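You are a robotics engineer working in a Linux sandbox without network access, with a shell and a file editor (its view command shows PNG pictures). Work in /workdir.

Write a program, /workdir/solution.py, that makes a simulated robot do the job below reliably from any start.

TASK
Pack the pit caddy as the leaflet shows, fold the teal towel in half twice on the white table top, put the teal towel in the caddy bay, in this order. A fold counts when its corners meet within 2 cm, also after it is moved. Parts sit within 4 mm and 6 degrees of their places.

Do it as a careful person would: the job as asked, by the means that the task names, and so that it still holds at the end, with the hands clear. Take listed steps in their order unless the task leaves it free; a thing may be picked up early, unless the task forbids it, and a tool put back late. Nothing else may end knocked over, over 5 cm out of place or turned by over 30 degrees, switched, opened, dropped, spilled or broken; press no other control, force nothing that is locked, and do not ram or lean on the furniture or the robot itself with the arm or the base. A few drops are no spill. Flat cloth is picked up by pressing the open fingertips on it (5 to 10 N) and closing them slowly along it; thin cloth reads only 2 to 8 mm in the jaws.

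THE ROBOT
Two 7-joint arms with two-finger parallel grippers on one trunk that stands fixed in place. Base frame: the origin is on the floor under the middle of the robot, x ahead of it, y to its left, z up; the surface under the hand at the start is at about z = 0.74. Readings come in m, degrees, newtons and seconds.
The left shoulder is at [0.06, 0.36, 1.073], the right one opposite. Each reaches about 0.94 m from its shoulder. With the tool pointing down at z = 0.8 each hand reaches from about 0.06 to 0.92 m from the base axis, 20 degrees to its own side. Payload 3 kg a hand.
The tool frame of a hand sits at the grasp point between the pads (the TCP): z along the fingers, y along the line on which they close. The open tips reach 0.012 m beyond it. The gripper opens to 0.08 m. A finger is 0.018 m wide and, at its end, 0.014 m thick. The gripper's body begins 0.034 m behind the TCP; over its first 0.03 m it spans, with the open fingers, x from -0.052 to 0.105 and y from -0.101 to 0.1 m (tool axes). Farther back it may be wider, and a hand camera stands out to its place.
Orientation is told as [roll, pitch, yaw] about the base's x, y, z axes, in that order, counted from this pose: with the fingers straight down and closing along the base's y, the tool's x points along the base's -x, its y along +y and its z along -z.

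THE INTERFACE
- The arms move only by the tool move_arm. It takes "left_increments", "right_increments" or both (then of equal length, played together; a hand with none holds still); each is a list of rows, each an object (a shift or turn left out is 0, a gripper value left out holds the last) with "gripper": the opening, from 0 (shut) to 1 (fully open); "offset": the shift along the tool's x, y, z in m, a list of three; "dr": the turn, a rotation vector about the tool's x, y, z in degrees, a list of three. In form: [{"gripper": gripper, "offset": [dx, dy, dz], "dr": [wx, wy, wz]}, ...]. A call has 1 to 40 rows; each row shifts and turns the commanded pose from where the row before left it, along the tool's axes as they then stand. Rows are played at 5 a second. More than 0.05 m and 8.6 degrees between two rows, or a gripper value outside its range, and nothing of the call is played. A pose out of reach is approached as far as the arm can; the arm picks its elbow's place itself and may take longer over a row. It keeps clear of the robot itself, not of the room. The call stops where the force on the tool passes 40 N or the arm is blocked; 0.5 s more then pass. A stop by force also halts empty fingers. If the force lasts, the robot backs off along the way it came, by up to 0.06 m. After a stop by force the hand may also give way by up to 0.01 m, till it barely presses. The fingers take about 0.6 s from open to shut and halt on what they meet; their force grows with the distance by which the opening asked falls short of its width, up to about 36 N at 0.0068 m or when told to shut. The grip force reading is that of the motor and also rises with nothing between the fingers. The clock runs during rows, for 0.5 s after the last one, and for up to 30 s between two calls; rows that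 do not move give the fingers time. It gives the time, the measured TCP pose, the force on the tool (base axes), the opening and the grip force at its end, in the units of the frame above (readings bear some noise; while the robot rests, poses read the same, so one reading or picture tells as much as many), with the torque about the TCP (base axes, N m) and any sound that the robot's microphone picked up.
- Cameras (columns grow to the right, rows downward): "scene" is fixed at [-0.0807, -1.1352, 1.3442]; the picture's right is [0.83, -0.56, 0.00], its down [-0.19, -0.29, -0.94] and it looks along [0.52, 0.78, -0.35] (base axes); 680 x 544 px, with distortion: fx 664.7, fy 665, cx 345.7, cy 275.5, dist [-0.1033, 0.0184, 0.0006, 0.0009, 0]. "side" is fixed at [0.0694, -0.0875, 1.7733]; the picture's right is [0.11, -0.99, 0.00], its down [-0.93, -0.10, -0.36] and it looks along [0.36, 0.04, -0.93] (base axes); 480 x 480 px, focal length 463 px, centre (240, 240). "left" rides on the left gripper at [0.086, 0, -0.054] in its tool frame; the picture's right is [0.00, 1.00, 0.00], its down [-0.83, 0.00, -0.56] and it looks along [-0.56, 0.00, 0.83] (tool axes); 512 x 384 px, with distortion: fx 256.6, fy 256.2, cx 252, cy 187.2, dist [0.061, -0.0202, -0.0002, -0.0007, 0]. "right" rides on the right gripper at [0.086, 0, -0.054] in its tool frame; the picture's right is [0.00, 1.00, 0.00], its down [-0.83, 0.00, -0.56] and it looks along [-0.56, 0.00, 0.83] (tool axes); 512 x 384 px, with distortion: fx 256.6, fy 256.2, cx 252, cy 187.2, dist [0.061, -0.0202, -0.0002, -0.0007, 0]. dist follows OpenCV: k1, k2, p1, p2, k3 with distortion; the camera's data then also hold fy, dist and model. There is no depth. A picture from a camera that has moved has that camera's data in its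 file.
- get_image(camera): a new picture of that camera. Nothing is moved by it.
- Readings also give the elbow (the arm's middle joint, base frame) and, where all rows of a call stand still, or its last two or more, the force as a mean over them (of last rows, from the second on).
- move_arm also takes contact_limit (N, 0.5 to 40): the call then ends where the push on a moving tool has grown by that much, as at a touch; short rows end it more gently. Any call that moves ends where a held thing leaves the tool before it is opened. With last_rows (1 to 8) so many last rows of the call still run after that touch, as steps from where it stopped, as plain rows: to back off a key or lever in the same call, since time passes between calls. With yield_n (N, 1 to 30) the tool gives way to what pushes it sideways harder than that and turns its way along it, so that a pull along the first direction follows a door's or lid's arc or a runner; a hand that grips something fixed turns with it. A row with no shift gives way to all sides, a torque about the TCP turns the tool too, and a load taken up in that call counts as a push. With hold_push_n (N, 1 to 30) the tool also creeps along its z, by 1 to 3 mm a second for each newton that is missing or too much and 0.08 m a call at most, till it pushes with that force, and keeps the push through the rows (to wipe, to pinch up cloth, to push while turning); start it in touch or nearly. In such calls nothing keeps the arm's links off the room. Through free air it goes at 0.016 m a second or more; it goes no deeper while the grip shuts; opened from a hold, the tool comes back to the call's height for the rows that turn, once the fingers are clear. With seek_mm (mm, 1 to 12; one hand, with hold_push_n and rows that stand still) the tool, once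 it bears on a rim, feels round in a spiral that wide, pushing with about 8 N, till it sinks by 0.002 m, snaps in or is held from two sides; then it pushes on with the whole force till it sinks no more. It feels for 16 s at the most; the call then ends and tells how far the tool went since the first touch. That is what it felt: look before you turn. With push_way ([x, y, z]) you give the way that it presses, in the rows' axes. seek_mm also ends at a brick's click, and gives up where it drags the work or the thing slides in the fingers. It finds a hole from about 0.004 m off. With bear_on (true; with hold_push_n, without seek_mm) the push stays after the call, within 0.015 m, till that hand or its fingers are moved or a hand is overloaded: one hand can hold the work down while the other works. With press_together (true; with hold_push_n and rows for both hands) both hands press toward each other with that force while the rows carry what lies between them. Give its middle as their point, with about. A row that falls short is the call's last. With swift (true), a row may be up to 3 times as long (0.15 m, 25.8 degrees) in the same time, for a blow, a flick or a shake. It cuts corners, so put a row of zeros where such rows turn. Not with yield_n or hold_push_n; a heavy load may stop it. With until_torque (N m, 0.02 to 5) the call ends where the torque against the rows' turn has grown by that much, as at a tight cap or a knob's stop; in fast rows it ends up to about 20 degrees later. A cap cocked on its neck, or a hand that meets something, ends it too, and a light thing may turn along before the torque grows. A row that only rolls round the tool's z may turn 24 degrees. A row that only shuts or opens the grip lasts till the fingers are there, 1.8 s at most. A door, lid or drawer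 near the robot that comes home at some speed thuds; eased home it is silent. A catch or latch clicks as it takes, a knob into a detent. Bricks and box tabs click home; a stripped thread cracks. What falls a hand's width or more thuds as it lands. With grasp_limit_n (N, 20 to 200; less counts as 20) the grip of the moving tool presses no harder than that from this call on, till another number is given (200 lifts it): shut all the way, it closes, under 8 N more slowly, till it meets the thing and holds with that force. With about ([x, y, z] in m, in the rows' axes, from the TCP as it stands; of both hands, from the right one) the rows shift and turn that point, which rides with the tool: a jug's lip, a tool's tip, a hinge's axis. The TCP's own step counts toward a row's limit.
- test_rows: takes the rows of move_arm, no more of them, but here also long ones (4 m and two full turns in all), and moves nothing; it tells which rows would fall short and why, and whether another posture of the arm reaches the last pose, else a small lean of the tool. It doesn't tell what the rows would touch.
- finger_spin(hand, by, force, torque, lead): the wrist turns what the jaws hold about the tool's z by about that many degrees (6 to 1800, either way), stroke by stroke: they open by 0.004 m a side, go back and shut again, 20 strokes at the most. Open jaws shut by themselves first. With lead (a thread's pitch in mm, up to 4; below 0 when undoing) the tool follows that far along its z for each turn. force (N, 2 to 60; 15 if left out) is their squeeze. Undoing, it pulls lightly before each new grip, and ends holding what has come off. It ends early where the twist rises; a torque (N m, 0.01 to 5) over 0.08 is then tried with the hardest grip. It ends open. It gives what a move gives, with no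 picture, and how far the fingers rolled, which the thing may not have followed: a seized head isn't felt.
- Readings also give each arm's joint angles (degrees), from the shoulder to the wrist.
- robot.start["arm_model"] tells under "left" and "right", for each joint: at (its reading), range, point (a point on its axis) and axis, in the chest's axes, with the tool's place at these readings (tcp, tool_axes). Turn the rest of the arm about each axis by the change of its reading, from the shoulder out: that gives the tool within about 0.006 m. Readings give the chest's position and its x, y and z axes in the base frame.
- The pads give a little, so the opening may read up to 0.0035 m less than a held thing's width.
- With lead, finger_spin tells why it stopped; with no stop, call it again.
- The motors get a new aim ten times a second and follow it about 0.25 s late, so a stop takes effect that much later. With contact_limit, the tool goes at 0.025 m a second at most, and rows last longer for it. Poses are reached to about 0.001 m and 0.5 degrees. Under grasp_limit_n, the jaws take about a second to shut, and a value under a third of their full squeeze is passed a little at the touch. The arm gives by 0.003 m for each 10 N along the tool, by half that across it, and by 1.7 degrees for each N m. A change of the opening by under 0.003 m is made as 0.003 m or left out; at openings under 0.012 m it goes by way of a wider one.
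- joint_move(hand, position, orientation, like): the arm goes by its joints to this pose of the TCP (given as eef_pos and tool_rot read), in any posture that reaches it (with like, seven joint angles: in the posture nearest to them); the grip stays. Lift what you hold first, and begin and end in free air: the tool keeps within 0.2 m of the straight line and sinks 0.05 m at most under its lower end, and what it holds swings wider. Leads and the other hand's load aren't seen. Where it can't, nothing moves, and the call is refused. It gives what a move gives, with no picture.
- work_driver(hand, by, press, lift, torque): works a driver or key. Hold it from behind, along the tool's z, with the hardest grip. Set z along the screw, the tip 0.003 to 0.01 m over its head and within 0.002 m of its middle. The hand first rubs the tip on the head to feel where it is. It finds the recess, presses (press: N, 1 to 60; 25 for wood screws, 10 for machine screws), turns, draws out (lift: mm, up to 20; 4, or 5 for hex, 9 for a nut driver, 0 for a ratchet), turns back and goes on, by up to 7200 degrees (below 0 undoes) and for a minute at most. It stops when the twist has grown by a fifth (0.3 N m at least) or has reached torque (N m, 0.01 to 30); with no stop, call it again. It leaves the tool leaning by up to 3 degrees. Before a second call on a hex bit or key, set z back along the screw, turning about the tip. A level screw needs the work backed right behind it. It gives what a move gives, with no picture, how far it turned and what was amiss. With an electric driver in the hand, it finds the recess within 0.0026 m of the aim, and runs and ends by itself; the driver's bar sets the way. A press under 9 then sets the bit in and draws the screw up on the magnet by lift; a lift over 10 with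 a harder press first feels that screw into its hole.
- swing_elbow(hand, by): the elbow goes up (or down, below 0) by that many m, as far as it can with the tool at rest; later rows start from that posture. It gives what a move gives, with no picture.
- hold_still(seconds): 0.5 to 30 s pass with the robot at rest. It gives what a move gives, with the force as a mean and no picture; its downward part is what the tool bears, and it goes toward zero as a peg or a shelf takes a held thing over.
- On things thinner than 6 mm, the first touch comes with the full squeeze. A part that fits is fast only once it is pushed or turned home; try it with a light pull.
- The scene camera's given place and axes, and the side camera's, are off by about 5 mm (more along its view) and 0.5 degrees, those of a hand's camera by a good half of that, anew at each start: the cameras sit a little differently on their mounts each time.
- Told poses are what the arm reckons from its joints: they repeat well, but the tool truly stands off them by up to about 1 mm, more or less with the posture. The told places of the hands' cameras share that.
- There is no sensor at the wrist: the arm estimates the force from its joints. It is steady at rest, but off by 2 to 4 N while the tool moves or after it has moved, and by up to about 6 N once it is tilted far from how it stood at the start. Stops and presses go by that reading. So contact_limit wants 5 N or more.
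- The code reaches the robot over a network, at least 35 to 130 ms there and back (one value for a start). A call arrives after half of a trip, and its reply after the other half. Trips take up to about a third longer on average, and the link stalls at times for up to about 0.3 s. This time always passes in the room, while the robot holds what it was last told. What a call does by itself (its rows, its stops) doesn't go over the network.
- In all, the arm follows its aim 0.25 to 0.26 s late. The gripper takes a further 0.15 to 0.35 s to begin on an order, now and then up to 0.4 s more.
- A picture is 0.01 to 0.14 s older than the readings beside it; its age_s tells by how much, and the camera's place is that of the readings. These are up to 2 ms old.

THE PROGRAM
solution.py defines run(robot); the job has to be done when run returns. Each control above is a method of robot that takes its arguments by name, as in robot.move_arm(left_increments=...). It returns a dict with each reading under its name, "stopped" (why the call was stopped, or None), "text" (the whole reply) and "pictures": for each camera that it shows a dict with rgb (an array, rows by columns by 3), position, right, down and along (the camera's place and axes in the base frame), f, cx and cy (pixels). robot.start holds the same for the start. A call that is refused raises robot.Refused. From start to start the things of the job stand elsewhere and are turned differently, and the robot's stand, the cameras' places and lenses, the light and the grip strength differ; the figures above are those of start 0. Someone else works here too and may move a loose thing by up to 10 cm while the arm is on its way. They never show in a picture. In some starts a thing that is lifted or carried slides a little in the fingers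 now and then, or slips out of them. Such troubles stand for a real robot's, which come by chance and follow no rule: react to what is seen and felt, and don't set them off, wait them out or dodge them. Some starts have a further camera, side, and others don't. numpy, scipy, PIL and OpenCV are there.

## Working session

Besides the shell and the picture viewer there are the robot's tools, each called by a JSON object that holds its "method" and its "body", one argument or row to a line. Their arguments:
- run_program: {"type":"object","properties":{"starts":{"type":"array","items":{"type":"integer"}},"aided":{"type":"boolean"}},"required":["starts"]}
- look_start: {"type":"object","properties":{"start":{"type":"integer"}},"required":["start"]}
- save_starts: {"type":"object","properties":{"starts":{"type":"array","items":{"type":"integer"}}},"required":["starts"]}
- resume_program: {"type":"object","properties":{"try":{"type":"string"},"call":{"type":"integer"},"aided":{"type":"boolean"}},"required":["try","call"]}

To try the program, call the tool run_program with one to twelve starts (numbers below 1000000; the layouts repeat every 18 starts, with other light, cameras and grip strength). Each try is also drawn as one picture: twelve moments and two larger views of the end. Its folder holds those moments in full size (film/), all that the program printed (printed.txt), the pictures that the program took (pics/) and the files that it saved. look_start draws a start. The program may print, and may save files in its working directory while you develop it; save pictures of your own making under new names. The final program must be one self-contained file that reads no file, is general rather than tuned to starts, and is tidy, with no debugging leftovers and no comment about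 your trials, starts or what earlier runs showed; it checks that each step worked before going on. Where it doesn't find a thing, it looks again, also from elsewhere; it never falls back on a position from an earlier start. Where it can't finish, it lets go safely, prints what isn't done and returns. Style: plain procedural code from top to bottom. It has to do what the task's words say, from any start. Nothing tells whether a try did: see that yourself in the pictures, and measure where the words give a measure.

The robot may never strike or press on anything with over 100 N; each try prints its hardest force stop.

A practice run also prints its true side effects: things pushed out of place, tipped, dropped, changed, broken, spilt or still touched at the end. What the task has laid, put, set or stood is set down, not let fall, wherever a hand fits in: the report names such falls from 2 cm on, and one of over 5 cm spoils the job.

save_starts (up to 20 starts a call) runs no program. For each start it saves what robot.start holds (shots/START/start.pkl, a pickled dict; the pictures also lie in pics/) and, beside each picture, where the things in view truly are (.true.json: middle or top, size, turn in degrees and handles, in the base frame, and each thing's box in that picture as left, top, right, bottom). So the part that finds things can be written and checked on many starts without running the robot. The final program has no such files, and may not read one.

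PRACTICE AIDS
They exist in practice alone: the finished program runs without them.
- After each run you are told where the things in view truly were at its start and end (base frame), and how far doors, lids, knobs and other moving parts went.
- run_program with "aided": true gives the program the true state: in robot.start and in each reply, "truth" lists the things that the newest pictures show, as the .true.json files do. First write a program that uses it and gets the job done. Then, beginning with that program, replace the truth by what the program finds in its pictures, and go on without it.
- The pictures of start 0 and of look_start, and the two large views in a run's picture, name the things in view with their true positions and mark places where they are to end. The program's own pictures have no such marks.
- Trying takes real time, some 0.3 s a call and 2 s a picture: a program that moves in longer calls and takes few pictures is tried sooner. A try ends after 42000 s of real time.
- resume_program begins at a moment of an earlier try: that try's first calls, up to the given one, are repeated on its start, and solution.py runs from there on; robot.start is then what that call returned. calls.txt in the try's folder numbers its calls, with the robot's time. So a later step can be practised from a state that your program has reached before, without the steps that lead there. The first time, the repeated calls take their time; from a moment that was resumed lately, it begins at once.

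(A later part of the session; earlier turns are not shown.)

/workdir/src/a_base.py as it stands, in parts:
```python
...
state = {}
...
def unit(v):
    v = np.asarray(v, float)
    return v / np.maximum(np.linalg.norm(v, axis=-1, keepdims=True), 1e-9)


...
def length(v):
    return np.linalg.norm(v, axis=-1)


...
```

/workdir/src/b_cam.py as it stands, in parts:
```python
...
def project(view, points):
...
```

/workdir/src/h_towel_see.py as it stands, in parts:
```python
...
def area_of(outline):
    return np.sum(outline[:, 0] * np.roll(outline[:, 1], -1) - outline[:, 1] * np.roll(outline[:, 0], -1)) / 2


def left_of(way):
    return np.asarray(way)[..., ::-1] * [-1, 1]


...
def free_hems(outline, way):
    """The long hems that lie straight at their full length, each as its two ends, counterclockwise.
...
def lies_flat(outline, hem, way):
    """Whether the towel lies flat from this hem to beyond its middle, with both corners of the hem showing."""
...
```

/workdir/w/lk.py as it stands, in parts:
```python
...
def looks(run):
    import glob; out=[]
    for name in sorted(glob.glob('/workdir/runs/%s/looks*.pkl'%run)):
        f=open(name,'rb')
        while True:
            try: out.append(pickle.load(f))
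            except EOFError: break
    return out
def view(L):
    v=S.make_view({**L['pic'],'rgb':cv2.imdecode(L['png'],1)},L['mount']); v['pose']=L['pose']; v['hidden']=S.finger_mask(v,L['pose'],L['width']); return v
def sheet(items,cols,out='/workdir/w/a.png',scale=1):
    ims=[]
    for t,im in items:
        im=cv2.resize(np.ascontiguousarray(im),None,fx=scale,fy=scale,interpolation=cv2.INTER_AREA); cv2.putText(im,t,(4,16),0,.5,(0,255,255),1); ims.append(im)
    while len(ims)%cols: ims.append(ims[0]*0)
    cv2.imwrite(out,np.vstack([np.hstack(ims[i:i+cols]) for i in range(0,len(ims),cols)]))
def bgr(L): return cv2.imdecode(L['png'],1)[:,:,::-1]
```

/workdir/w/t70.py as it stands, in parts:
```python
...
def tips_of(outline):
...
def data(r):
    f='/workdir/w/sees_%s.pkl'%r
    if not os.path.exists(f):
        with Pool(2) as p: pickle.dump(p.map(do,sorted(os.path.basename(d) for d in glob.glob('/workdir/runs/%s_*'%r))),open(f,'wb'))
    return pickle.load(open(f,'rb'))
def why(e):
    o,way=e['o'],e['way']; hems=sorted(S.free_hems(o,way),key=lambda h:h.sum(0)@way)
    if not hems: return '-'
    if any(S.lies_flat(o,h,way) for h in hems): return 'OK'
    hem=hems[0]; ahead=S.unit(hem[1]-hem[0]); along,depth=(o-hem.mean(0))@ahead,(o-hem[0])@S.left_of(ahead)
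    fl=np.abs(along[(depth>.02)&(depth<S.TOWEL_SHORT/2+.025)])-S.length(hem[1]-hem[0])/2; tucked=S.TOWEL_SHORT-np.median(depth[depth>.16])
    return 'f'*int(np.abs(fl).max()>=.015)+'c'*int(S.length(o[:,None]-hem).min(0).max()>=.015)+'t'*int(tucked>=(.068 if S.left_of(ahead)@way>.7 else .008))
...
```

```bash
cd /workdir/w; cat t67.py t70.py; cat seq.py; cat lk.py | head -50
```

```text
from t59 import *
import sys
ims=[]
for e in fdata(sys.argv[1]):
    S.state.update(e['after'][0]['state']); w=e['w_after']; ta=e['tc_after']; tb=e['tc_before']; o=e['o_after']; wb=e['w_before']
    L=S.loop_of(o,w,*S.STRIP); cs,stray=S.rectangle_of(o); V=[view(x) for x in e['after']]; ahead=(tb[:,:2]-tb[:,:2].mean(0))@w; txt=''
    for k in np.argsort(cs@w)[:2]:
        ids=np.argsort(S.length(ta[:,:2]-cs[k]))[:2]; ids=ids[np.argsort(-ahead[ids])]; c=cs[k]; s=S.left_of(w)*np.sign(S.left_of(w)@(cs.mean(0)-c)); d=ta[ids,:2]-c
        q=(np.c_[tb[ids,2]-.74,d@w,d@s,ta[ids,2]-.74]*1000).round().astype(int); vs=sorted(V,key=lambda v:S.length(v['at'][:2]-c)); hb=(tb[ids[0],:2]-tb[ids[1],:2])@wb>0
        txt+=' | b%2d>%3d,%3d,%2d t%2d>%3d,%3d,%2d r%2d s%3d'%(*q.ravel(),1000*S.rise_at(vs[1],o,c),1000*max(S.shade_step(v,o,c) for v in V))
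    print(e['run'][-2:],'%4d'%e['n'],'hb' if hb else 'ht','ok' if L else 'no',txt,'|',*(S.length(np.roll(cs,-1,0)-cs)*1000).round().astype(int),'%.0f'%(stray*1000))
from lk import *
import sys,glob,re,os
from multiprocessing import Pool
def tips_of(outline):
    corners, tips = S.rectangle_of(outline)[0], []
    for corner, *ends in zip(corners, np.roll(corners, 1, axis=0), np.roll(corners, -1, axis=0)):
        sides = S.unit(np.array(ends) - corner)
        spots = (outline - corner) @ np.linalg.pinv(sides)
        flanks = [spots[(np.abs(spots[:, 1 - k] - 0.045) < 0.02) & (spots[:, k] < 0.015), k] for k in (0, 1)]
        tips.append(corner + [np.median(flank.tolist() or 0) for flank in flanks] @ sides)
    tips = np.array(tips)
    short = np.tile([S.TOWEL_LONG, S.TOWEL_SHORT], 2) - 0.009 - S.length(np.roll(tips, -1, axis=0) - tips)
    return tips, np.max([S.length(outline[:, None] - tips).min(axis=0), short, np.roll(short, 1)], axis=0)
def do(run):
    L=[l for l in looks(run) if l['by'] in('see_towel','<listcomp>') and 'towel' in l['state'] and 'room' in l['state']]
    log=open('/workdir/runs/%s/log.txt'%run).read().splitlines()
    ev=[(int(l.split()[0]),l.split()[2:4]) for l in log if re.match(r' *\d+ +\d+\.\d ',l) and len(l.split())>3]
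    out=[];prev=0
    for a,b in zip(L,L[1:]):
        if not(a['hand']=='left' and b['hand']=='right' and b['n']==a['n']+1): continue
        S.state.update(a['state']); V=[view(a),view(b)]; o=S.towel_outline(V,*S.work_area())
        if o is None: continue
        what=[e for n,e in ev if prev<=n<a['n']]; prev=b['n']
        kind='S' if any(e[0]=='smooth_corner' for e in what) else 'F' if any('fold_along' in e or 'fold_across' in e for e in what) and a['state']['folds'] else 'L' if any('lift_towel' in e for e in what) else 'again'
        t=[t for t in (b['truth'] or []) if 'towel' in t['name']]
        e=dict(run=run,n=a['n'],kind=kind,o=o,way=a['state']['way'],tc=np.array(t[0]['own_corners']) if t else None)
        if kind=='again' and out: e['kind']=out[-1]['kind']; out[-1]=e
        else: out.append(e)
    return out
def data(r):
    f='/workdir/w/sees_%s.pkl'%r
    if not os.path.exists(f):
        with Pool(2) as p: pickle.dump(p.map(do,sorted(os.path.basename(d) for d in glob.glob('/workdir/runs/%s_*'%r))),open(f,'wb'))
    return pickle.load(open(f,'rb'))
def why(e):
    o,way=e['o'],e['way']; hems=sorted(S.free_hems(o,way),key=lambda h:h.sum(0)@way)
    if not hems: return '-'
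    if any(S.lies_flat(o,h,way) for h in hems): return 'OK'
    hem=hems[0]; ahead=S.unit(hem[1]-hem[0]); along,depth=(o-hem.mean(0))@ahead,(o-hem[0])@S.left_of(ahead)
    fl=np.abs(along[(depth>.02)&(depth<S.TOWEL_SHORT/2+.025)])-S.length(hem[1]-hem[0])/2; tucked=S.TOWEL_SHORT-np.median(depth[depth>.16])
    return 'f'*int(np.abs(fl).max()>=.015)+'c'*int(S.length(o[:,None]-hem).min(0).max()>=.015)+'t'*int(tucked>=(.068 if S.left_of(ahead)@way>.7 else .008))
if __name__=='__main__':
    for r in sys.argv[1:]:
        for R in data(r):
            if R: print(R[0]['run'],''.join({'S':'>','L':' ','F':' F:','again':' '}[e['kind']]+why(e) for e in R))
import sys,re,glob,numpy as np
def arr(s): return np.array([float(x) for x in re.findall(r'-?\d+\.?\d*(?:e-?\d+)?',s)])
for d in sorted(sum((glob.glob('/workdir/runs/%s*'%a) for a in sys.argv[1:]),[])):
    out=['.'];tc=None;last=None;st=False
    for l in open(d+'/log.txt'):
        w=l.split()
        if len(w)<3: continue
        if w[2]=='TRUE':
            tc=arr(l[l.index('['):l.index(']')]).reshape(4,3)
            if last=='F':
                out[-1]+='(%d,%d)'%tuple(1000*np.linalg.norm(tc[[0,2]]-tc[[1,3]],axis=1)); last=None
        elif w[2]=='HANG':
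            m=re.search(r'\[\[(.*?)\], ([\d.]+)',l); n=len(m[1].split(',')) if m[1] else 0
            if out and out[-1]=='l': out[-1]='%d'%(100*float(m[2])) if n==2 else 'one' if n else 'lost'
        elif w[2]=='>' and w[3]=='lift_towel': out.append('l')
        elif w[2]=='>' and w[3]=='fold_along': out.append('F'); last='F'
        elif w[2]=='fold_along' and 'False' in l: out[-1]='f!'; last=None
        elif w[2]=='>' and w[3]=='fold_across': out.append('X')
        elif w[2]=='>' and w[3]=='smooth_towel': out.append('S')
        elif w[2]=='stroke': st=True
        elif w[2]=='smooth_corner':
            if out[-1][0]=='F': last='F'
            elif out[-1][0]!='S': out.append('S')
            out[-1]+='+' if st else '-'; st=False
        elif w[2]=='roughness' and float(w[4])>=1: out[-1]+='n'
        elif w[2]=='free_hems' and l.count('[[')>0: out.append('h')
        elif w[2]=='fold_across' and 'False' in l: out[-1]='x!'
        elif w[2]=='RIDGE': out[-1]+='%s[%s]'%(w[3][0],','.join('%.1f'%(1000*x) for x in arr(w[5])[::1 if w[3]=='left' else -1]))
        elif w[2]=='>' and w[3]=='give_up': out.append('giveup')
        elif w[2]=='GAP': out.append('%s%s'%(w[3][0].upper(),w[4]))
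        elif w[2]=='draw_packet' and 'False' in l: out.append('d!')
        elif w[2]=='neat_corner' and 'False' in l: out[-1]+='n'
        elif w[2]=='DONE': out.append('DONE')
        elif w[2]=='STOWED': out.append('|')
    print(d[-11:],' '.join(out))
import sys; sys.path.insert(0,'/workdir')
import pickle, numpy as np, cv2
import solution as S
S.log=lambda *a: None
def looks(run):
    import glob; out=[]
    for name in sorted(glob.glob('/workdir/runs/%s/looks*.pkl'%run)):
        f=open(name,'rb')
        while True:
            try: out.append(pickle.load(f))
            except EOFError: break
    return out
def view(L):
    v=S.make_view({**L['pic'],'rgb':cv2.imdecode(L['png'],1)},L['mount']); v['pose']=L['pose']; v['hidden']=S.finger_mask(v,L['pose'],L['width']); return v
def sheet(items,cols,out='/workdir/w/a.png',scale=1):
    ims=[]
    for t,im in items:
        im=cv2.resize(np.ascontiguousarray(im),None,fx=scale,fy=scale,interpolation=cv2.INTER_AREA); cv2.putText(im,t,(4,16),0,.5,(0,255,255),1); ims.append(im)
    while len(ims)%cols: ims.append(ims[0]*0)
    cv2.imwrite(out,np.vstack([np.hstack(ims[i:i+cols]) for i in range(0,len(ims),cols)]))
def bgr(L): return cv2.imdecode(L['png'],1)[:,:,::-1]
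```

```bash
cd /workdir/w; python3 seq.py 103 | cut -c1-400; cat > t75.py <<'E'
from t70 import *
# pre-fold look vs strip outcome
for r in sys.argv[1:]:
    for R in data(r):
        for i,e in enumerate(R[:-1]):
            f=R[i+1]
            if f['kind']!='F' or S.area_of(e['o'])<.07: continue
            g=R[i+2] if i+2<len(R) and R[i+2]['kind']=='S' else f
            o,way,tc=e['o'],e['way'],e['tc']; tips,lacks=S.tips_of(o)
            hems=[h for h in sorted(S.free_hems(o,way),key=lambda h:h.sum(0)@way) if S.lies_flat(o,h,way)]
            if not hems: continue
            hem=hems[0]; inw=S.left_of(S.unit(hem[1]-hem[0])); depth=(o-hem[0])@inw; tucked=S.TOWEL_SHORT-np.median(depth[depth>.16])
            txt=''
            for ids in ([0,1],[2,3]):
                ids=sorted(ids,key=lambda k:(tc[k,:2]-hem[0])@inw)
                for k in ids:
                    j=S.length(tips-tc[k,:2]).argmin()
                    txt+=' l%2d d%2d z%2d,'%(1000*lacks[j],1000*S.length(tips[j]-tc[k,:2]),1000*(tc[k,2]-.74))
                txt+=' => %2d>%2d |'%tuple(1000*S.length(x['tc'][ids[0]]-x['tc'][ids[1]]) for x in (f,g))
            print(e['run'][-2:],'%4d'%e['n'],'w%+.0f t%2d a%.3f'%(inw@way,1000*tucked,S.area_of(o)),txt)
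E
python3 t75.py 103 104
```

```text
103_start70 . one 13 31 32 29 21 22 h 35 h F(2,8)n 36 h F(5,7) Xr[3.9,5.1] T10 T12n | 15 38 h 32 h 33 h 35 h 34 h 35 h F(20,20)n 38 h 35 h F(39,39) 37 h F(10,14) 39 h 20 28 36 h 36 h 19 36 h 14 31 39 30 36 21 33 35 37 22 28 21 27 one 34 32 h f! 36 h 35 h F(38,19)n 36 21 32 h 36 h 36 h 37 h 34 h 32 h f! 36 h F(30,29)n 35 22 36 h 37 h 40 h 23 h F(12,17)n 37 one
103_start80 . 18 20 22 34 h 30 h f! 36 h f! 33 h F(34,43) 35 h F(5,8) 37 37 h 34 h F(6,12) Xr[3.1,4.3] T19 T19 B13 | DONE
103_start81 . 26 33 33 h 34 h F(5,2) Xl[3.9,5.0] T16 T9 B7 | DONE
103_start82 . 32 22 one 43 29 21 32 32 35 l h 36 h F(20,5)n 37 h F(24,4)n 38 36 29 31 34 34 h 36 h 36 h 34 h 36 h l 32 h 36 h 35 h 33 h 37 h 33 h 35 h F(49,9) Xr[3.3,79.9] giveup 36 35 36 40 43 40 41 42 42 15 20 28 31 l 27 41 39 19 38 30 32 24 16 32 h F(17,17)n 36 34 44 43 21 32 h f! l h f! 34 h 34 h F(29,40)n 32
103_start83 .
103_start84 . one 27 32 43 14 36 33 33 h 35 h F(10,34) Xl[3.3,4.4] T36 T35n | 17 22 32 33 h 36 h 38 h F(16,32) 37 35 36 37 33 h F(7,27)n 36 h F(10,28)n 35 39 h 36 h F(7,14) Xl[4.1,4.4] T39 T37 B13 | DONE
103_start85 . one 40 22 28 h F(6,7) Xl[2.9,3.6] giveup 19 one 34 35 h 35 h F(29,23)n 36 17 33 h 35 h 35 h F(32,35)n 45 23 22 25 one 37 32 h F(19,19)n 39 37 h 34 h 38 h F(22,9) Xr[4.3,45.1] giveup 37 38 34 one 34 37 h F(52,4) Xl[3.1,12.0] T188 | 16 38 26 21 41 45 45 19 32 36 h 35 h F(33,18)n l 37 h F(13,6) Xr[3.6,4.8] T22 T22 B21 | DONE
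103_start86 . one 37 19 20 35 h F(6,5) Xl[4.2,4.7] T15 T15 B10 | DONE
70  628 w+1 t50 a0.088  l33 d 0 z 4, l33 d21 z36, =>  2> 2 | l32 d 1 z10, l32 d 7 z 2, =>  8> 8 |
70  678 w+1 t54 a0.086  l43 d 0 z 8, l43 d42 z16, =>  5> 5 | l46 d 2 z 1, l46 d26 z27, =>  7> 7 |
70  969 w+1 t61 a0.083  l65 d 3 z 2, l65 d40 z30, => 20>20 | l39 d14 z 4, l39 d26 z 6, => 20>20 |
70 1052 w+1 t27 a0.097  l11 d17 z 1, l15 d13 z20, => 39>39 | l29 d13 z 1, l29 d 3 z 1, => 39>39 |
70 1105 w+1 t15 a0.102  l14 d 4 z15, l14 d 8 z 1, => 10>10 | l 7 d 1 z 1, l11 d 8 z 1, => 14>14 |
70 1885 w+1 t17 a0.101  l22 d15 z18, l22 d 3 z 1, => 38>38 | l 2 d 3 z 2, l10 d12 z 1, => 19>19 |
70 2182 w+1 t38 a0.093  l23 d19 z22, l23 d 8 z 2, => 30>30 | l25 d 6 z 1, l25 d15 z 5, => 29>29 |
70 2388 w-0 t 7 a0.100  l 6 d 2 z 1, l14 d 9 z 4, => 12>12 | l 5 d 2 z14, l22 d33 z 1, => 17>17 |
80  693 w+1 t53 a0.085  l54 d17 z 2, l54 d14 z 9, => 34>34 | l42 d17 z 1, l42 d30 z10, => 43>43 |
80  755 w+1 t28 a0.097  l19 d 5 z 9, l19 d 2 z 3, =>  5> 5 | l20 d11 z16, l20 d15 z 1, =>  8> 8 |
80  873 w+1 t30 a0.096  l12 d 4 z12, l12 d 8 z 1, =>  6> 6 | l26 d12 z12, l26 d 1 z 1, => 12>12 |
81  489 w+1 t12 a0.102  l 7 d 2 z 1, l 7 d 2 z 2, =>  5> 5 | l 6 d 7 z 8, l 8 d 5 z 1, =>  2> 2 |
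82  691 w+1 t24 a0.099  l24 d 4 z 1, l24 d24 z 3, => 20>20 | l 2 d 4 z 1, l 4 d 1 z 4, =>  5> 5 |
82  741 w+1 t10 a0.101  l 5 d 4 z 1, l11 d17 z 5, => 24>24 | l 3 d 4 z 1, l10 d 4 z 6, =>  4> 4 |
82 1343 w+1 t34 a0.094  l32 d17 z25, l32 d 9 z26, => 40>40 | l13 d 4 z 1, l14 d10 z 1, => 11>11 |
82 2180 w+1 t54 a0.084  l41 d 3 z 1, l41 d44 z 8, => 17>17 | l49 d 5 z 9, l49 d37 z10, => 17>17 |
82 2487 w+1 t30 a0.096  l14 d 4 z 4, l14 d13 z 1, => 29>29 | l28 d13 z16, l28 d18 z 1, => 40>40 |
84  915 w+1 t24 a0.097  l12 d10 z 1, l12 d10 z12, => 10>10 | l17 d 2 z10, l17 d27 z10, => 34>34 |
84 1208 w+1 t44 a0.091  l16 d 9 z 1, l16 d 7 z 1, => 16>16 | l34 d 4 z 4, l34 d33 z 3, => 32>32 |
84 1394 w+1 t16 a0.101  l 7 d 3 z 1, l 7 d10 z 3, =>  7> 7 | l 8 d 2 z 5, l 8 d28 z22, => 27>27 |
84 1451 w+1 t15 a0.102  l10 d 2 z 5, l10 d 7 z 1, => 10>10 | l 8 d 2 z 5, l18 d26 z28, => 28>28 |
84 1573 w+1 t33 a0.094  l 9 d 5 z16, l 6 d 6 z 1, =>  7> 7 | l39 d 4 z 1, l39 d11 z 1, => 14>14 |
85  536 w+1 t38 a0.092  l40 d 2 z 1, l40 d 8 z 1, => 32>32 | l11 d12 z11, l21 d40 z 5, => 27>27 |
85  765 w+1 t36 a0.094  l30 d 3 z 1, l30 d31 z 1, => 29>29 | l11 d11 z14, l11 d 5 z 2, => 23>23 |
85  939 w+1 t52 a0.088  l46 d15 z 1, l46 d 1 z 1, => 32>32 | l34 d16 z 1, l34 d12 z 7, => 35>35 |
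85 1175 w+1 t21 a0.098  l25 d13 z 7, l25 d 4 z 1, => 19>19 | l 2 d 3 z 7, l10 d11 z 1, => 19>19 |
85 1313 w+1 t 6 a0.105  l 1 d 0 z 6, l 1 d19 z15, => 24>24 | l 6 d 1 z 1, l 5 d 3 z10, => 10>10 |
85 1555 w+1 t38 a0.092  l86 d 6 z 1, l86 d48 z 2, => 52>52 | l 2 d 3 z 4, l11 d 8 z 1, =>  4> 4 |
85 1970 w+1 t 9 a0.102  l10 d 1 z 1, l17 d19 z17, => 33>33 | l 3 d 1 z 3, l 2 d 8 z 6, => 18>18 |
85 2058 w+1 t19 a0.100  l34 d 2 z 1, l34 d18 z 1, => 13>13 | l 2 d 2 z 4, l 0 d 1 z 5, =>  6> 6 |
86  555 w+1 t16 a0.098  l 5 d15 z 6, l 5 d11 z 1, =>  6> 6 | l10 d 0 z 5, l10 d13 z 1, =>  5> 5 |
02  572 w+1 t30 a0.095  l23 d 3 z 1, l23 d10 z 1, =>  7> 7 | l 9 d 6 z 1, l 9 d16 z 1, =>  7> 7 |
83  859 w+1 t44 a0.090  l62 d 2 z 4, l62 d39 z11, => 27>11 | l 9 d 5 z 1, l 9 d15 z 1, => 11> 9 |
87  730 w+1 t29 a0.096  l11 d 3 z 1, l11 d15 z 1, =>  5>12 | l 8 d 5 z 1, l27 d59 z 1, => 53>50 |
87  991 w+1 t11 a0.101  l 2 d 2 z 2, l 1 d 4 z 9, => 43>46 | l14 d 4 z 4, l14 d17 z14, => 41>42 |
87 1181 w+1 t17 a0.100  l 3 d 1 z 1, l 0 d 4 z11, => 15>12 | l18 d 8 z 4, l18 d 4 z 1, =>  3> 2 |
88  531 w+1 t18 a0.099  l21 d 9 z 1, l21 d31 z 1, => 55>54 | l 4 d 4 z 2, l 4 d 6 z 2, => 18>18 |
88  810 w+1 t39 a0.092  l21 d18 z 1, l21 d10 z 1, => 22>29 | l19 d11 z 1, l19 d 4 z 1, => 31>29 |
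88 1179 w+0 t 5 a0.104  l 4 d 1 z 2, l 1 d 4 z12, => 13>13 | l 1 d 6 z 7, l 5 d 1 z15, => 18>18 |
89  907 w+1 t15 a0.101  l11 d 3 z 5, l11 d17 z16, =>  9> 8 | l 1 d 6 z 3, l 7 d 5 z 1, =>  5> 5 |
90  650 w+1 t21 a0.100  l16 d 4 z 3, l16 d17 z 1, =>  5> 6 | l 4 d 6 z14, l10 d10 z 2, =>  4> 6 |
91  870 w+1 t 8 a0.102  l 0 d 3 z 8, l 0 d13 z 1, => 11>11 | l 0 d 9 z17, l 1 d 4 z11, => 15>15 |
91 1190 w+1 t47 a0.088  l29 d 5 z12, l29 d13 z 1, =>  2> 2 | l32 d 8 z 3, l32 d13 z15, => 21>21 |
92  696 w+1 t26 a0.097  l 6 d 4 z14, l 6 d 7 z 1, => 10>10 | l 0 d 5 z13, l 4 d12 z 1, =>  7> 7 |
93  550 w+1 t11 a0.101  l 4 d 8 z 1, l 4 d 7 z 5, =>  8> 8 | l 4 d 4 z 8, l 2 d 2 z 1, => 10>10 |
93 1282 w-1 t 7 a0.102  l10 d17 z 1, l 3 d 3 z15, => 18>10 | l 0 d10 z 2, l27 d54 z 1, => 52>49 |
95  618 w+1 t15 a0.100  l18 d23 z 1, l18 d 3 z 1, => 37>37 | l 4 d 4 z 2, l 2 d 5 z 1, => 16>16 |
95  961 w+1 t48 a0.087  l41 d 4 z 7, l41 d63 z 1, => 40>40 | l30 d 6 z 1, l30 d14 z 1, =>  4> 4 |
95 1138 w+1 t17 a0.101  l 9 d 6 z 6, l 9 d11 z 1, =>  9> 8 | l 3 d 5 z 1, l 2 d 2 z 3, => 24> 8 |
97  856 w+1 t 7 a0.102  l 6 d 4 z 6, l29 d52 z 3, => 36>26 | l 3 d 2 z 1, l 1 d 5 z 1, =>  4>11 |
97  958 w+1 t 7 a0.104  l 3 d 2 z 5, l22 d38 z 1, => 30>28 | l 4 d 1 z 1, l 1 d 3 z 1, =>  3> 7 |
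99  523 w+1 t12 a0.101  l11 d16 z 1, l 5 d 5 z 4, => 16>31 | l 3 d 0 z 2, l 3 d 2 z 1, =>  9>24 |
99  780 w+1 t39 a0.093  l14 d21 z 1, l12 d 5 z 1, => 20>26 | l32 d 3 z 1, l32 d10 z 1, =>  8> 9 |
99 1038 w+1 t24 a0.099  l 5 d10 z17, l 3 d 0 z 6, => 10>11 | l29 d 3 z11, l29 d21 z14, => 34>22 |
99 1402 w+1 t 5 a0.105  l 0 d 4 z11, l 0 d 1 z18, => 19>18 | l 6 d 4 z18, l 3 d 2 z 5, => 15>15 |
```

```bash
cd /workdir/w; cat > t76.py <<'E'
from lk import *
items=[]
for run,n in [('104_start83',955),('104_start92',781),('103_start86',624),('104_start91',1269),('104_start89',1007),('103_start80',947)]:
    Ls=looks(run); L=[l for l in Ls if l['n']>n and l['by']=='corners_meet'][0]; S.state.update(L['state']); v=view(L)
    tc=np.array([t for t in L['truth'] if 'towel' in t['name']][0]['own_corners']); uv=S.project(v,tc); c=uv.mean(0).astype(int)
    im=bgr(L); x0,y0=np.clip(c[0]-110,0,512-220),np.clip(c[1]-50,0,384-180); im=cv2.resize(im[y0:y0+180,x0:x0+220],None,fx=2.5,fy=2.5,interpolation=cv2.INTER_CUBIC)
    im=np.uint8(255*(im/255.)**.7).copy()
    for k,p in enumerate(uv): cv2.circle(im,tuple(((p-[x0,y0])*2.5).astype(int).tolist()),3,(0,0,255),1)
    items.append((run[-2:],im))
sheet(items,3)
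E
python3 t76.py
```

```text
(no output)
```

View /workdir/w/a.png

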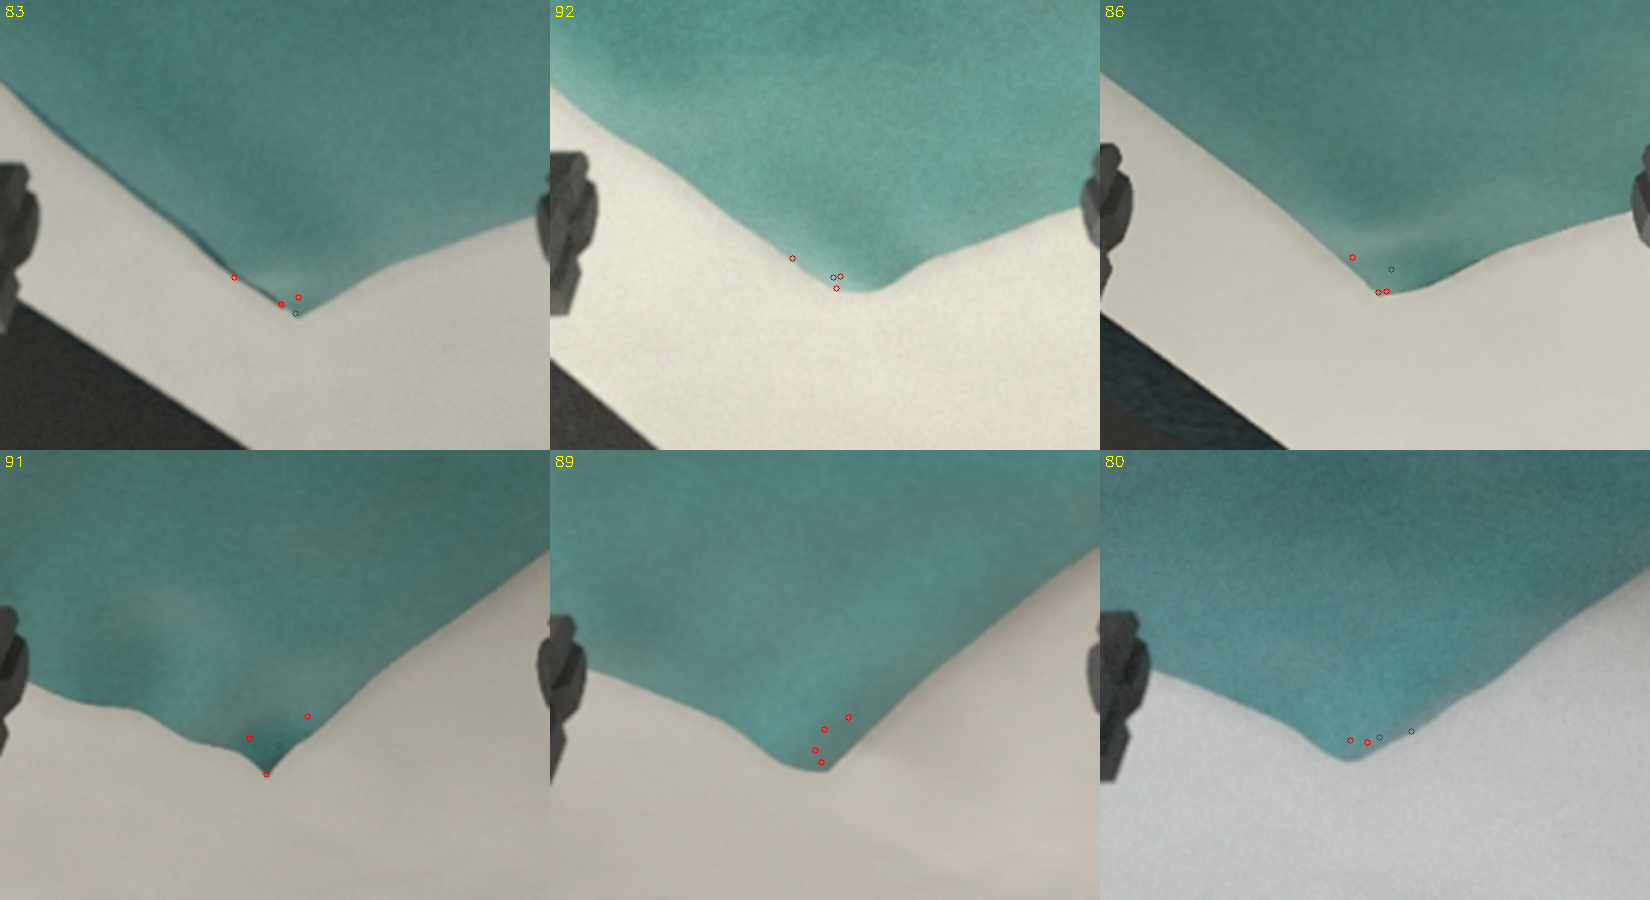

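```bash
cd /workdir/w; cat > t77.py <<'E'
from t70 import *
for R in data('104'):
    s=''
    for e in R:
        y=why(e); o=e['o']; a=S.area_of(o)
        s+={'S':'>','L':' ','F':' F:','again':' '}[e['kind']]+y
        if a>.075 and y=='-': s+='%d'%(a*1000)
        if y!='-':
            tips,_=S.tips_of(o); m=S.length(o[:,None]-tips).min(0)[np.argsort(tips@e['way'])]
            s+='(%d|%d)'%(1000*m[:2].max(),1000*m[2:].max())
    print(R[0]['run'][-3:],s)
E
python3 t77.py
```

```text
102  - - fct(29|7) OK(4|4)>OK(5|5) F:-
t83  - - -80>-85 fc(22|15)>c(17|16) fc(23|28)>fc(29|25) OK(6|11)>OK(3|12) F:->-
t87  - - - fc(26|9)>c(22|12) c(10|21)>OK(1|27) F:->- F:- - -84>fc(27|4) OK(7|18)>OK(2|14) F:->- - -75 OK(6|6)>OK(4|2) F:->- F:- - - fc(10|3)>-81 f(7|16)>f(5|11) f(10|8)>f(6|0) f(5|6)>f(1|2) f(1|3)>f(3|3) f(7|5)>f(6|3) f(7|4)>f(8|1) f(7|4)>f(7|0)
t88  - - -85>-89 OK(2|8)>OK(2|16) F:->- F:- - - -91>-93 OK(6|3)>OK(3|2) F:->- F:- - - - -83>-88 -92>-95 OK(3|15)>OK(4|5) F:- F:- - - - -90>-94 -78 -95>t(27|10)
t89  - - - - - -82>-80 -84>-80 -84>-84 OK(8|8)>OK(2|1) F:->-
t90  - - - - - - - c(14|6)>OK(0|10) F:->-
t91  - - - - - -89>-90 OK(9|5)>OK(0|1) F:- F:- - - - fct(18|11) OK(8|3)>OK(5|4) F:-
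t92  - - f(5|13) -92>OK(1|4) F:-
t93  - - - -83>-86 OK(6|5)>OK(3|2) F:- F:- - - - -83>-85 - - - - -79 -81>-82 -88>-91 fc(26|20)>c(25|17) c(23|13)>c(19|29) fc(27|14)>OK(27|10) F:->- - -75 -96>-99 f(14|6)>OK(6|7)
t95  - - - OK(5|6)>OK(4|2) F:- - - - -86>-86 OK(1|6)>OK(2|7) F:- - OK(4|5)>OK(3|2) F:->-
t97  - - - - - OK(9|6)>- ct(20|15)>ct(17|9) -88>-86 c(18|4)>c(20|2) OK(9|34)>OK(3|29) F:->- OK(3|26)>OK(4|22) F:->- - fct(25|5) - fct(10|4) - - - -79 -90>-94 -89>-90 -93>t(2|14) -91>-92
t99  - - - - -77 c(11|1)>OK(11|3) F:->- - - - OK(7|13)>OK(14|3) F:->- F:- - fct(18|4) OK(4|10)>OK(5|3) F:->- F:- - - - -78 -82>-90 OK(9|4)>OK(6|3) F:->-
```

```bash
cd /workdir/w; ls sees_*; cat > t78.py <<'E'
from t70 import *
for r in sys.argv[1:]:
  for R in data(r):
    for e in R:
        if why(e)!='f': continue
        o,way=e['o'],e['way']; hem=sorted(S.free_hems(o,way),key=lambda h:h.sum(0)@way)[0]
        ahead=S.unit(hem[1]-hem[0]); along,depth=(o-hem.mean(0))@ahead,(o-hem[0])@S.left_of(ahead); fl=np.abs(along)-S.length(hem[1]-hem[0])/2
        m=(depth>.02)&(depth<.1625); k=np.flatnonzero(m)[np.abs(fl[m]).argmax()]; side=np.sign(along[k])
        prof=[fl[(np.abs(depth-d)<.006)&(along*side>0)] for d in np.arange(.02,.23,.015)]
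        tips,_=S.tips_of(o); tc=e['tc']
        print(e['run'][-2:],'%4d'%e['n'],e['kind'],'%3d@%3d'%(fl[k]*1000,depth[k]*1000),'|',*['%3d'%(1000*p.min()) if len(p) else '  .' for p in prof],'| miss %d'%(1000*S.length(o[:,None]-tips).min(0).max()),'d',(1000*S.length(tc[:,None,:2]-tips).min(1)).astype(int))
E
python3 t78.py 104 103 102; python3 t70.py 103 | cut -c1-300
```

```text
sees_101.pkl
sees_103.pkl
sees_104.pkl
87 1456 L -27@155 |   3   0   0   0  -2  -5  -9 -15 -22 -27 -25 -22 -13  -8 -90 | miss 16 d [ 4 13 20  4]
87 1499 S -24@151 |   3   0   0   0  -2  -4  -7 -13 -23 -24 -17  -7  -1   1 -64 | miss 11 d [ 3  7 11  4]
87 1530 L -22@109 |   5   5   1  -2 -11 -18 -22 -16  -8  -2   0   3   4   5 -188 | miss 10 d [31  6 12  7]
87 1573 S -22@111 |   7   5   1  -2  -9 -18 -22 -19 -11  -6  -2   0   2   3 -188 | miss 6 d [34  1 12 12]
87 1601 L -20@150 |  -1   0   0   0  -2  -4  -6 -11 -18 -20 -14  -6   0   4   7 | miss 6 d [ 2 18 12  7]
87 1643 S -19@148 |   1   1   0   0  -1  -3  -5 -11 -18 -18 -11  -2   2   6   9 | miss 2 d [ 4  4 12  4]
87 1671 L -16@144 |   0   0   0   0   0  -1  -3  -9 -16 -13  -1   6  10  13  15 | miss 3 d [ 2 13  8  4]
87 1705 S -15@142 |   0   1   0   0   0  -1  -2  -8 -15 -12   0   7  11  15  18 | miss 3 d [1 2 9 4]
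87 1736 L -18@112 |   8   5   1  -2  -7 -16 -18 -16 -10  -4   0   3   5   6   4 | miss 7 d [ 2  3 15  4]
87 1770 S -19@112 |   7   4   1  -2  -8 -15 -19 -16 -10  -5  -1   1   2   3   5 | miss 6 d [ 3  1 14  3]
87 1799 L -19@114 |   5   4   1  -2  -8 -16 -19 -17 -10  -4   0   3   6   8   6 | miss 7 d [ 1  4 16  6]
87 1842 S -21@116 |  -3   4   1  -2  -7 -15 -21 -20 -13  -7  -3   0   1   2   2 | miss 8 d [ 4  2 16  4]
87 1873 L -19@115 |   4   4   0  -1  -7 -15 -19 -18 -12  -6  -1   2   4   6   4 | miss 7 d [ 2  4 16  6]
87 1917 S -21@117 |   0   4   1  -1  -6 -14 -20 -20 -13  -8  -4  -1   0   0   1 | miss 7 d [ 3  3 14  6]
92  621 L -114@162 |   2   0   0   0   0   2 -15 -48 -78 -111 -143 -176 -190   .   . | miss 13 d [  5 134  31   1]
93 1511 L -16@162 |  -2   1   0  -1  -2  -5  -7 -10 -13 -16 -18 -21 -22 -114 -190 | miss 14 d [14 15  1 17]
70  820 L -89@161 |  -2  -1   0   0   0  -1  -1 -12 -41 -86 -131 -174 -185   .   . | miss 5 d [ 10   5   1 110]
70 1021 L  15@139 |  -3  -1  -3  -3   8  11  10  11  15  14  15  15  16  17  17 | miss 8 d [ 9 14  4  6]
71 1296 L -22@118 |   6   6   1  -3  -7 -11 -20 -22 -16 -18 -23 -28 -36 -37 -187 | miss 21 d [ 4  9 21 12]
103_start70  - - - - - - - t OK F:- OK F:- F:- - f fc c c c OK F:- f OK F:- OK F:- fct - - c c - fct - - - - - - - - - - - - - - - OK c OK F:- - - c c c fc c OK OK F:- - - ct c c OK F:- -
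103_start80  - - - - fc OK OK OK F:- OK F:- - ft OK F:-
103_start81  - - - c OK F:-
103_start82  - - - - - - - - - - t OK F:- OK F:- - - - - - c c c c fc - c c c fc c c OK F:- - - - - - - - - - - - - - - - - - - - - - - - OK F:- - - - - - OK OK c OK F:-
103_start84  - - - - - - - - fc OK F:- F:- - - - fc fc OK F:- - - - - OK F:- OK F:- - ft OK F:-
103_start85  - - - - OK F:- - - - c OK F:- - - c c OK F:- - - - - - - OK F:- - c c OK F:- - - - - - OK F:- F:- - - - - - - - - - c OK F:- - OK F:-
103_start86  - - - - - OK F:-
```

```bash
cd /workdir/w; sed -n 1,40p t59.py | cut -c1-260; ls *.pkl; nproc
```

```text
from lk import *
import glob,os
def fdata(prefix):
    name='/workdir/w/fd_%s.pkl'%prefix
    if os.path.exists(name): return pickle.load(open(name,'rb'))
    out=[]
    for d in sorted(glob.glob('/workdir/runs/%s_*'%prefix)):
        run=d.split('/')[-1]; Ls=[L for L in looks(run) if L['by']=='see_towel']; Ls.sort(key=lambda L:L['n']); pairs=list(zip(Ls[::2],Ls[1::2]))
        if not os.path.exists(d+'/state.pkl'): continue
        S.state.update(pickle.load(open(d+'/state.pkl','rb')))
        last={}
        for p in pairs: last[p[0]['state']['rounds']]=p
        for r,p in last.items():
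            q=last.get(r-1)
            if q and p[0]['state']['folds']==1 and q[0]['state']['folds']==0:
                e=dict(run=run,n=p[0]['n'],after=p,before=q)
                for k in('before','after'):
                    S.state.update(e[k][0]['state']); e['o_'+k]=S.towel_outline([view(L) for L in e[k]],*S.work_area())
                    e['tc_'+k]=np.array([t for t in e[k][1]['truth'] if 'towel' in t['name']][0]['own_corners']); e['w_'+k]=S.state['way']
                out.append(e)
    pickle.dump(out,open(name,'wb')); return out
if __name__=='__main__':
  rows=[]
  for p in('096','097','101','102'):
    for e in fdata(p):
        S.state.update(e['after'][0]['state']); w=e['w_after']; wb=e['w_before'] if e['w_before'] is not None else np.zeros(2); tb,ta=e['tc_before'],e['tc_after']
        ok=S.loop_of(e['o_after'],w,*S.STRIP) is not None
        hems=S.free_hems(e['o_before'],wb); flat=any(S.lies_flat(e['o_before'],h,wb) for h in hems)
        cs,_=S.rectangle_of(e['o_after']); dev=S.length(ta[:,None,:2]-cs).min(1)*1000
        ahead=(tb[:,:2]-tb[:,:2].mean(0))@w>0
        rows.append((flat,ok,bool(w@wb>0),e['run'][-2:],e['n'],'bottom',dev[ahead].round().astype(int),'top',dev[~ahead].round().astype(int),'ztop',((ta[~ahead,2]-.74)*1000).round().astype(int)))
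  for r in sorted(rows,key=lambda r:r[:3]):
    if r[1] or r[0]: print('flat' if r[0] else '----','ok' if r[1] else 'no','held=bottom' if r[2] else 'held=top   ',*r[3:])
ds.pkl
ds2.pkl
ds_all.pkl
fd_096.pkl
fd_097.pkl
fd_101.pkl
fd_102.pkl
fd_103.pkl
fd_104.pkl
layouts.pkl
near.pkl
outl.pkl
pk_095.pkl
pk_096.pkl
pk_097.pkl
pk_098.pkl
pk_099.pkl
pk_101.pkl
pk_102.pkl
see_096.pkl
see_097.pkl
see_101.pkl
see_102.pkl
sees_101.pkl
sees_102.pkl
sees_103.pkl
sees_104.pkl
t55.pkl
2
```

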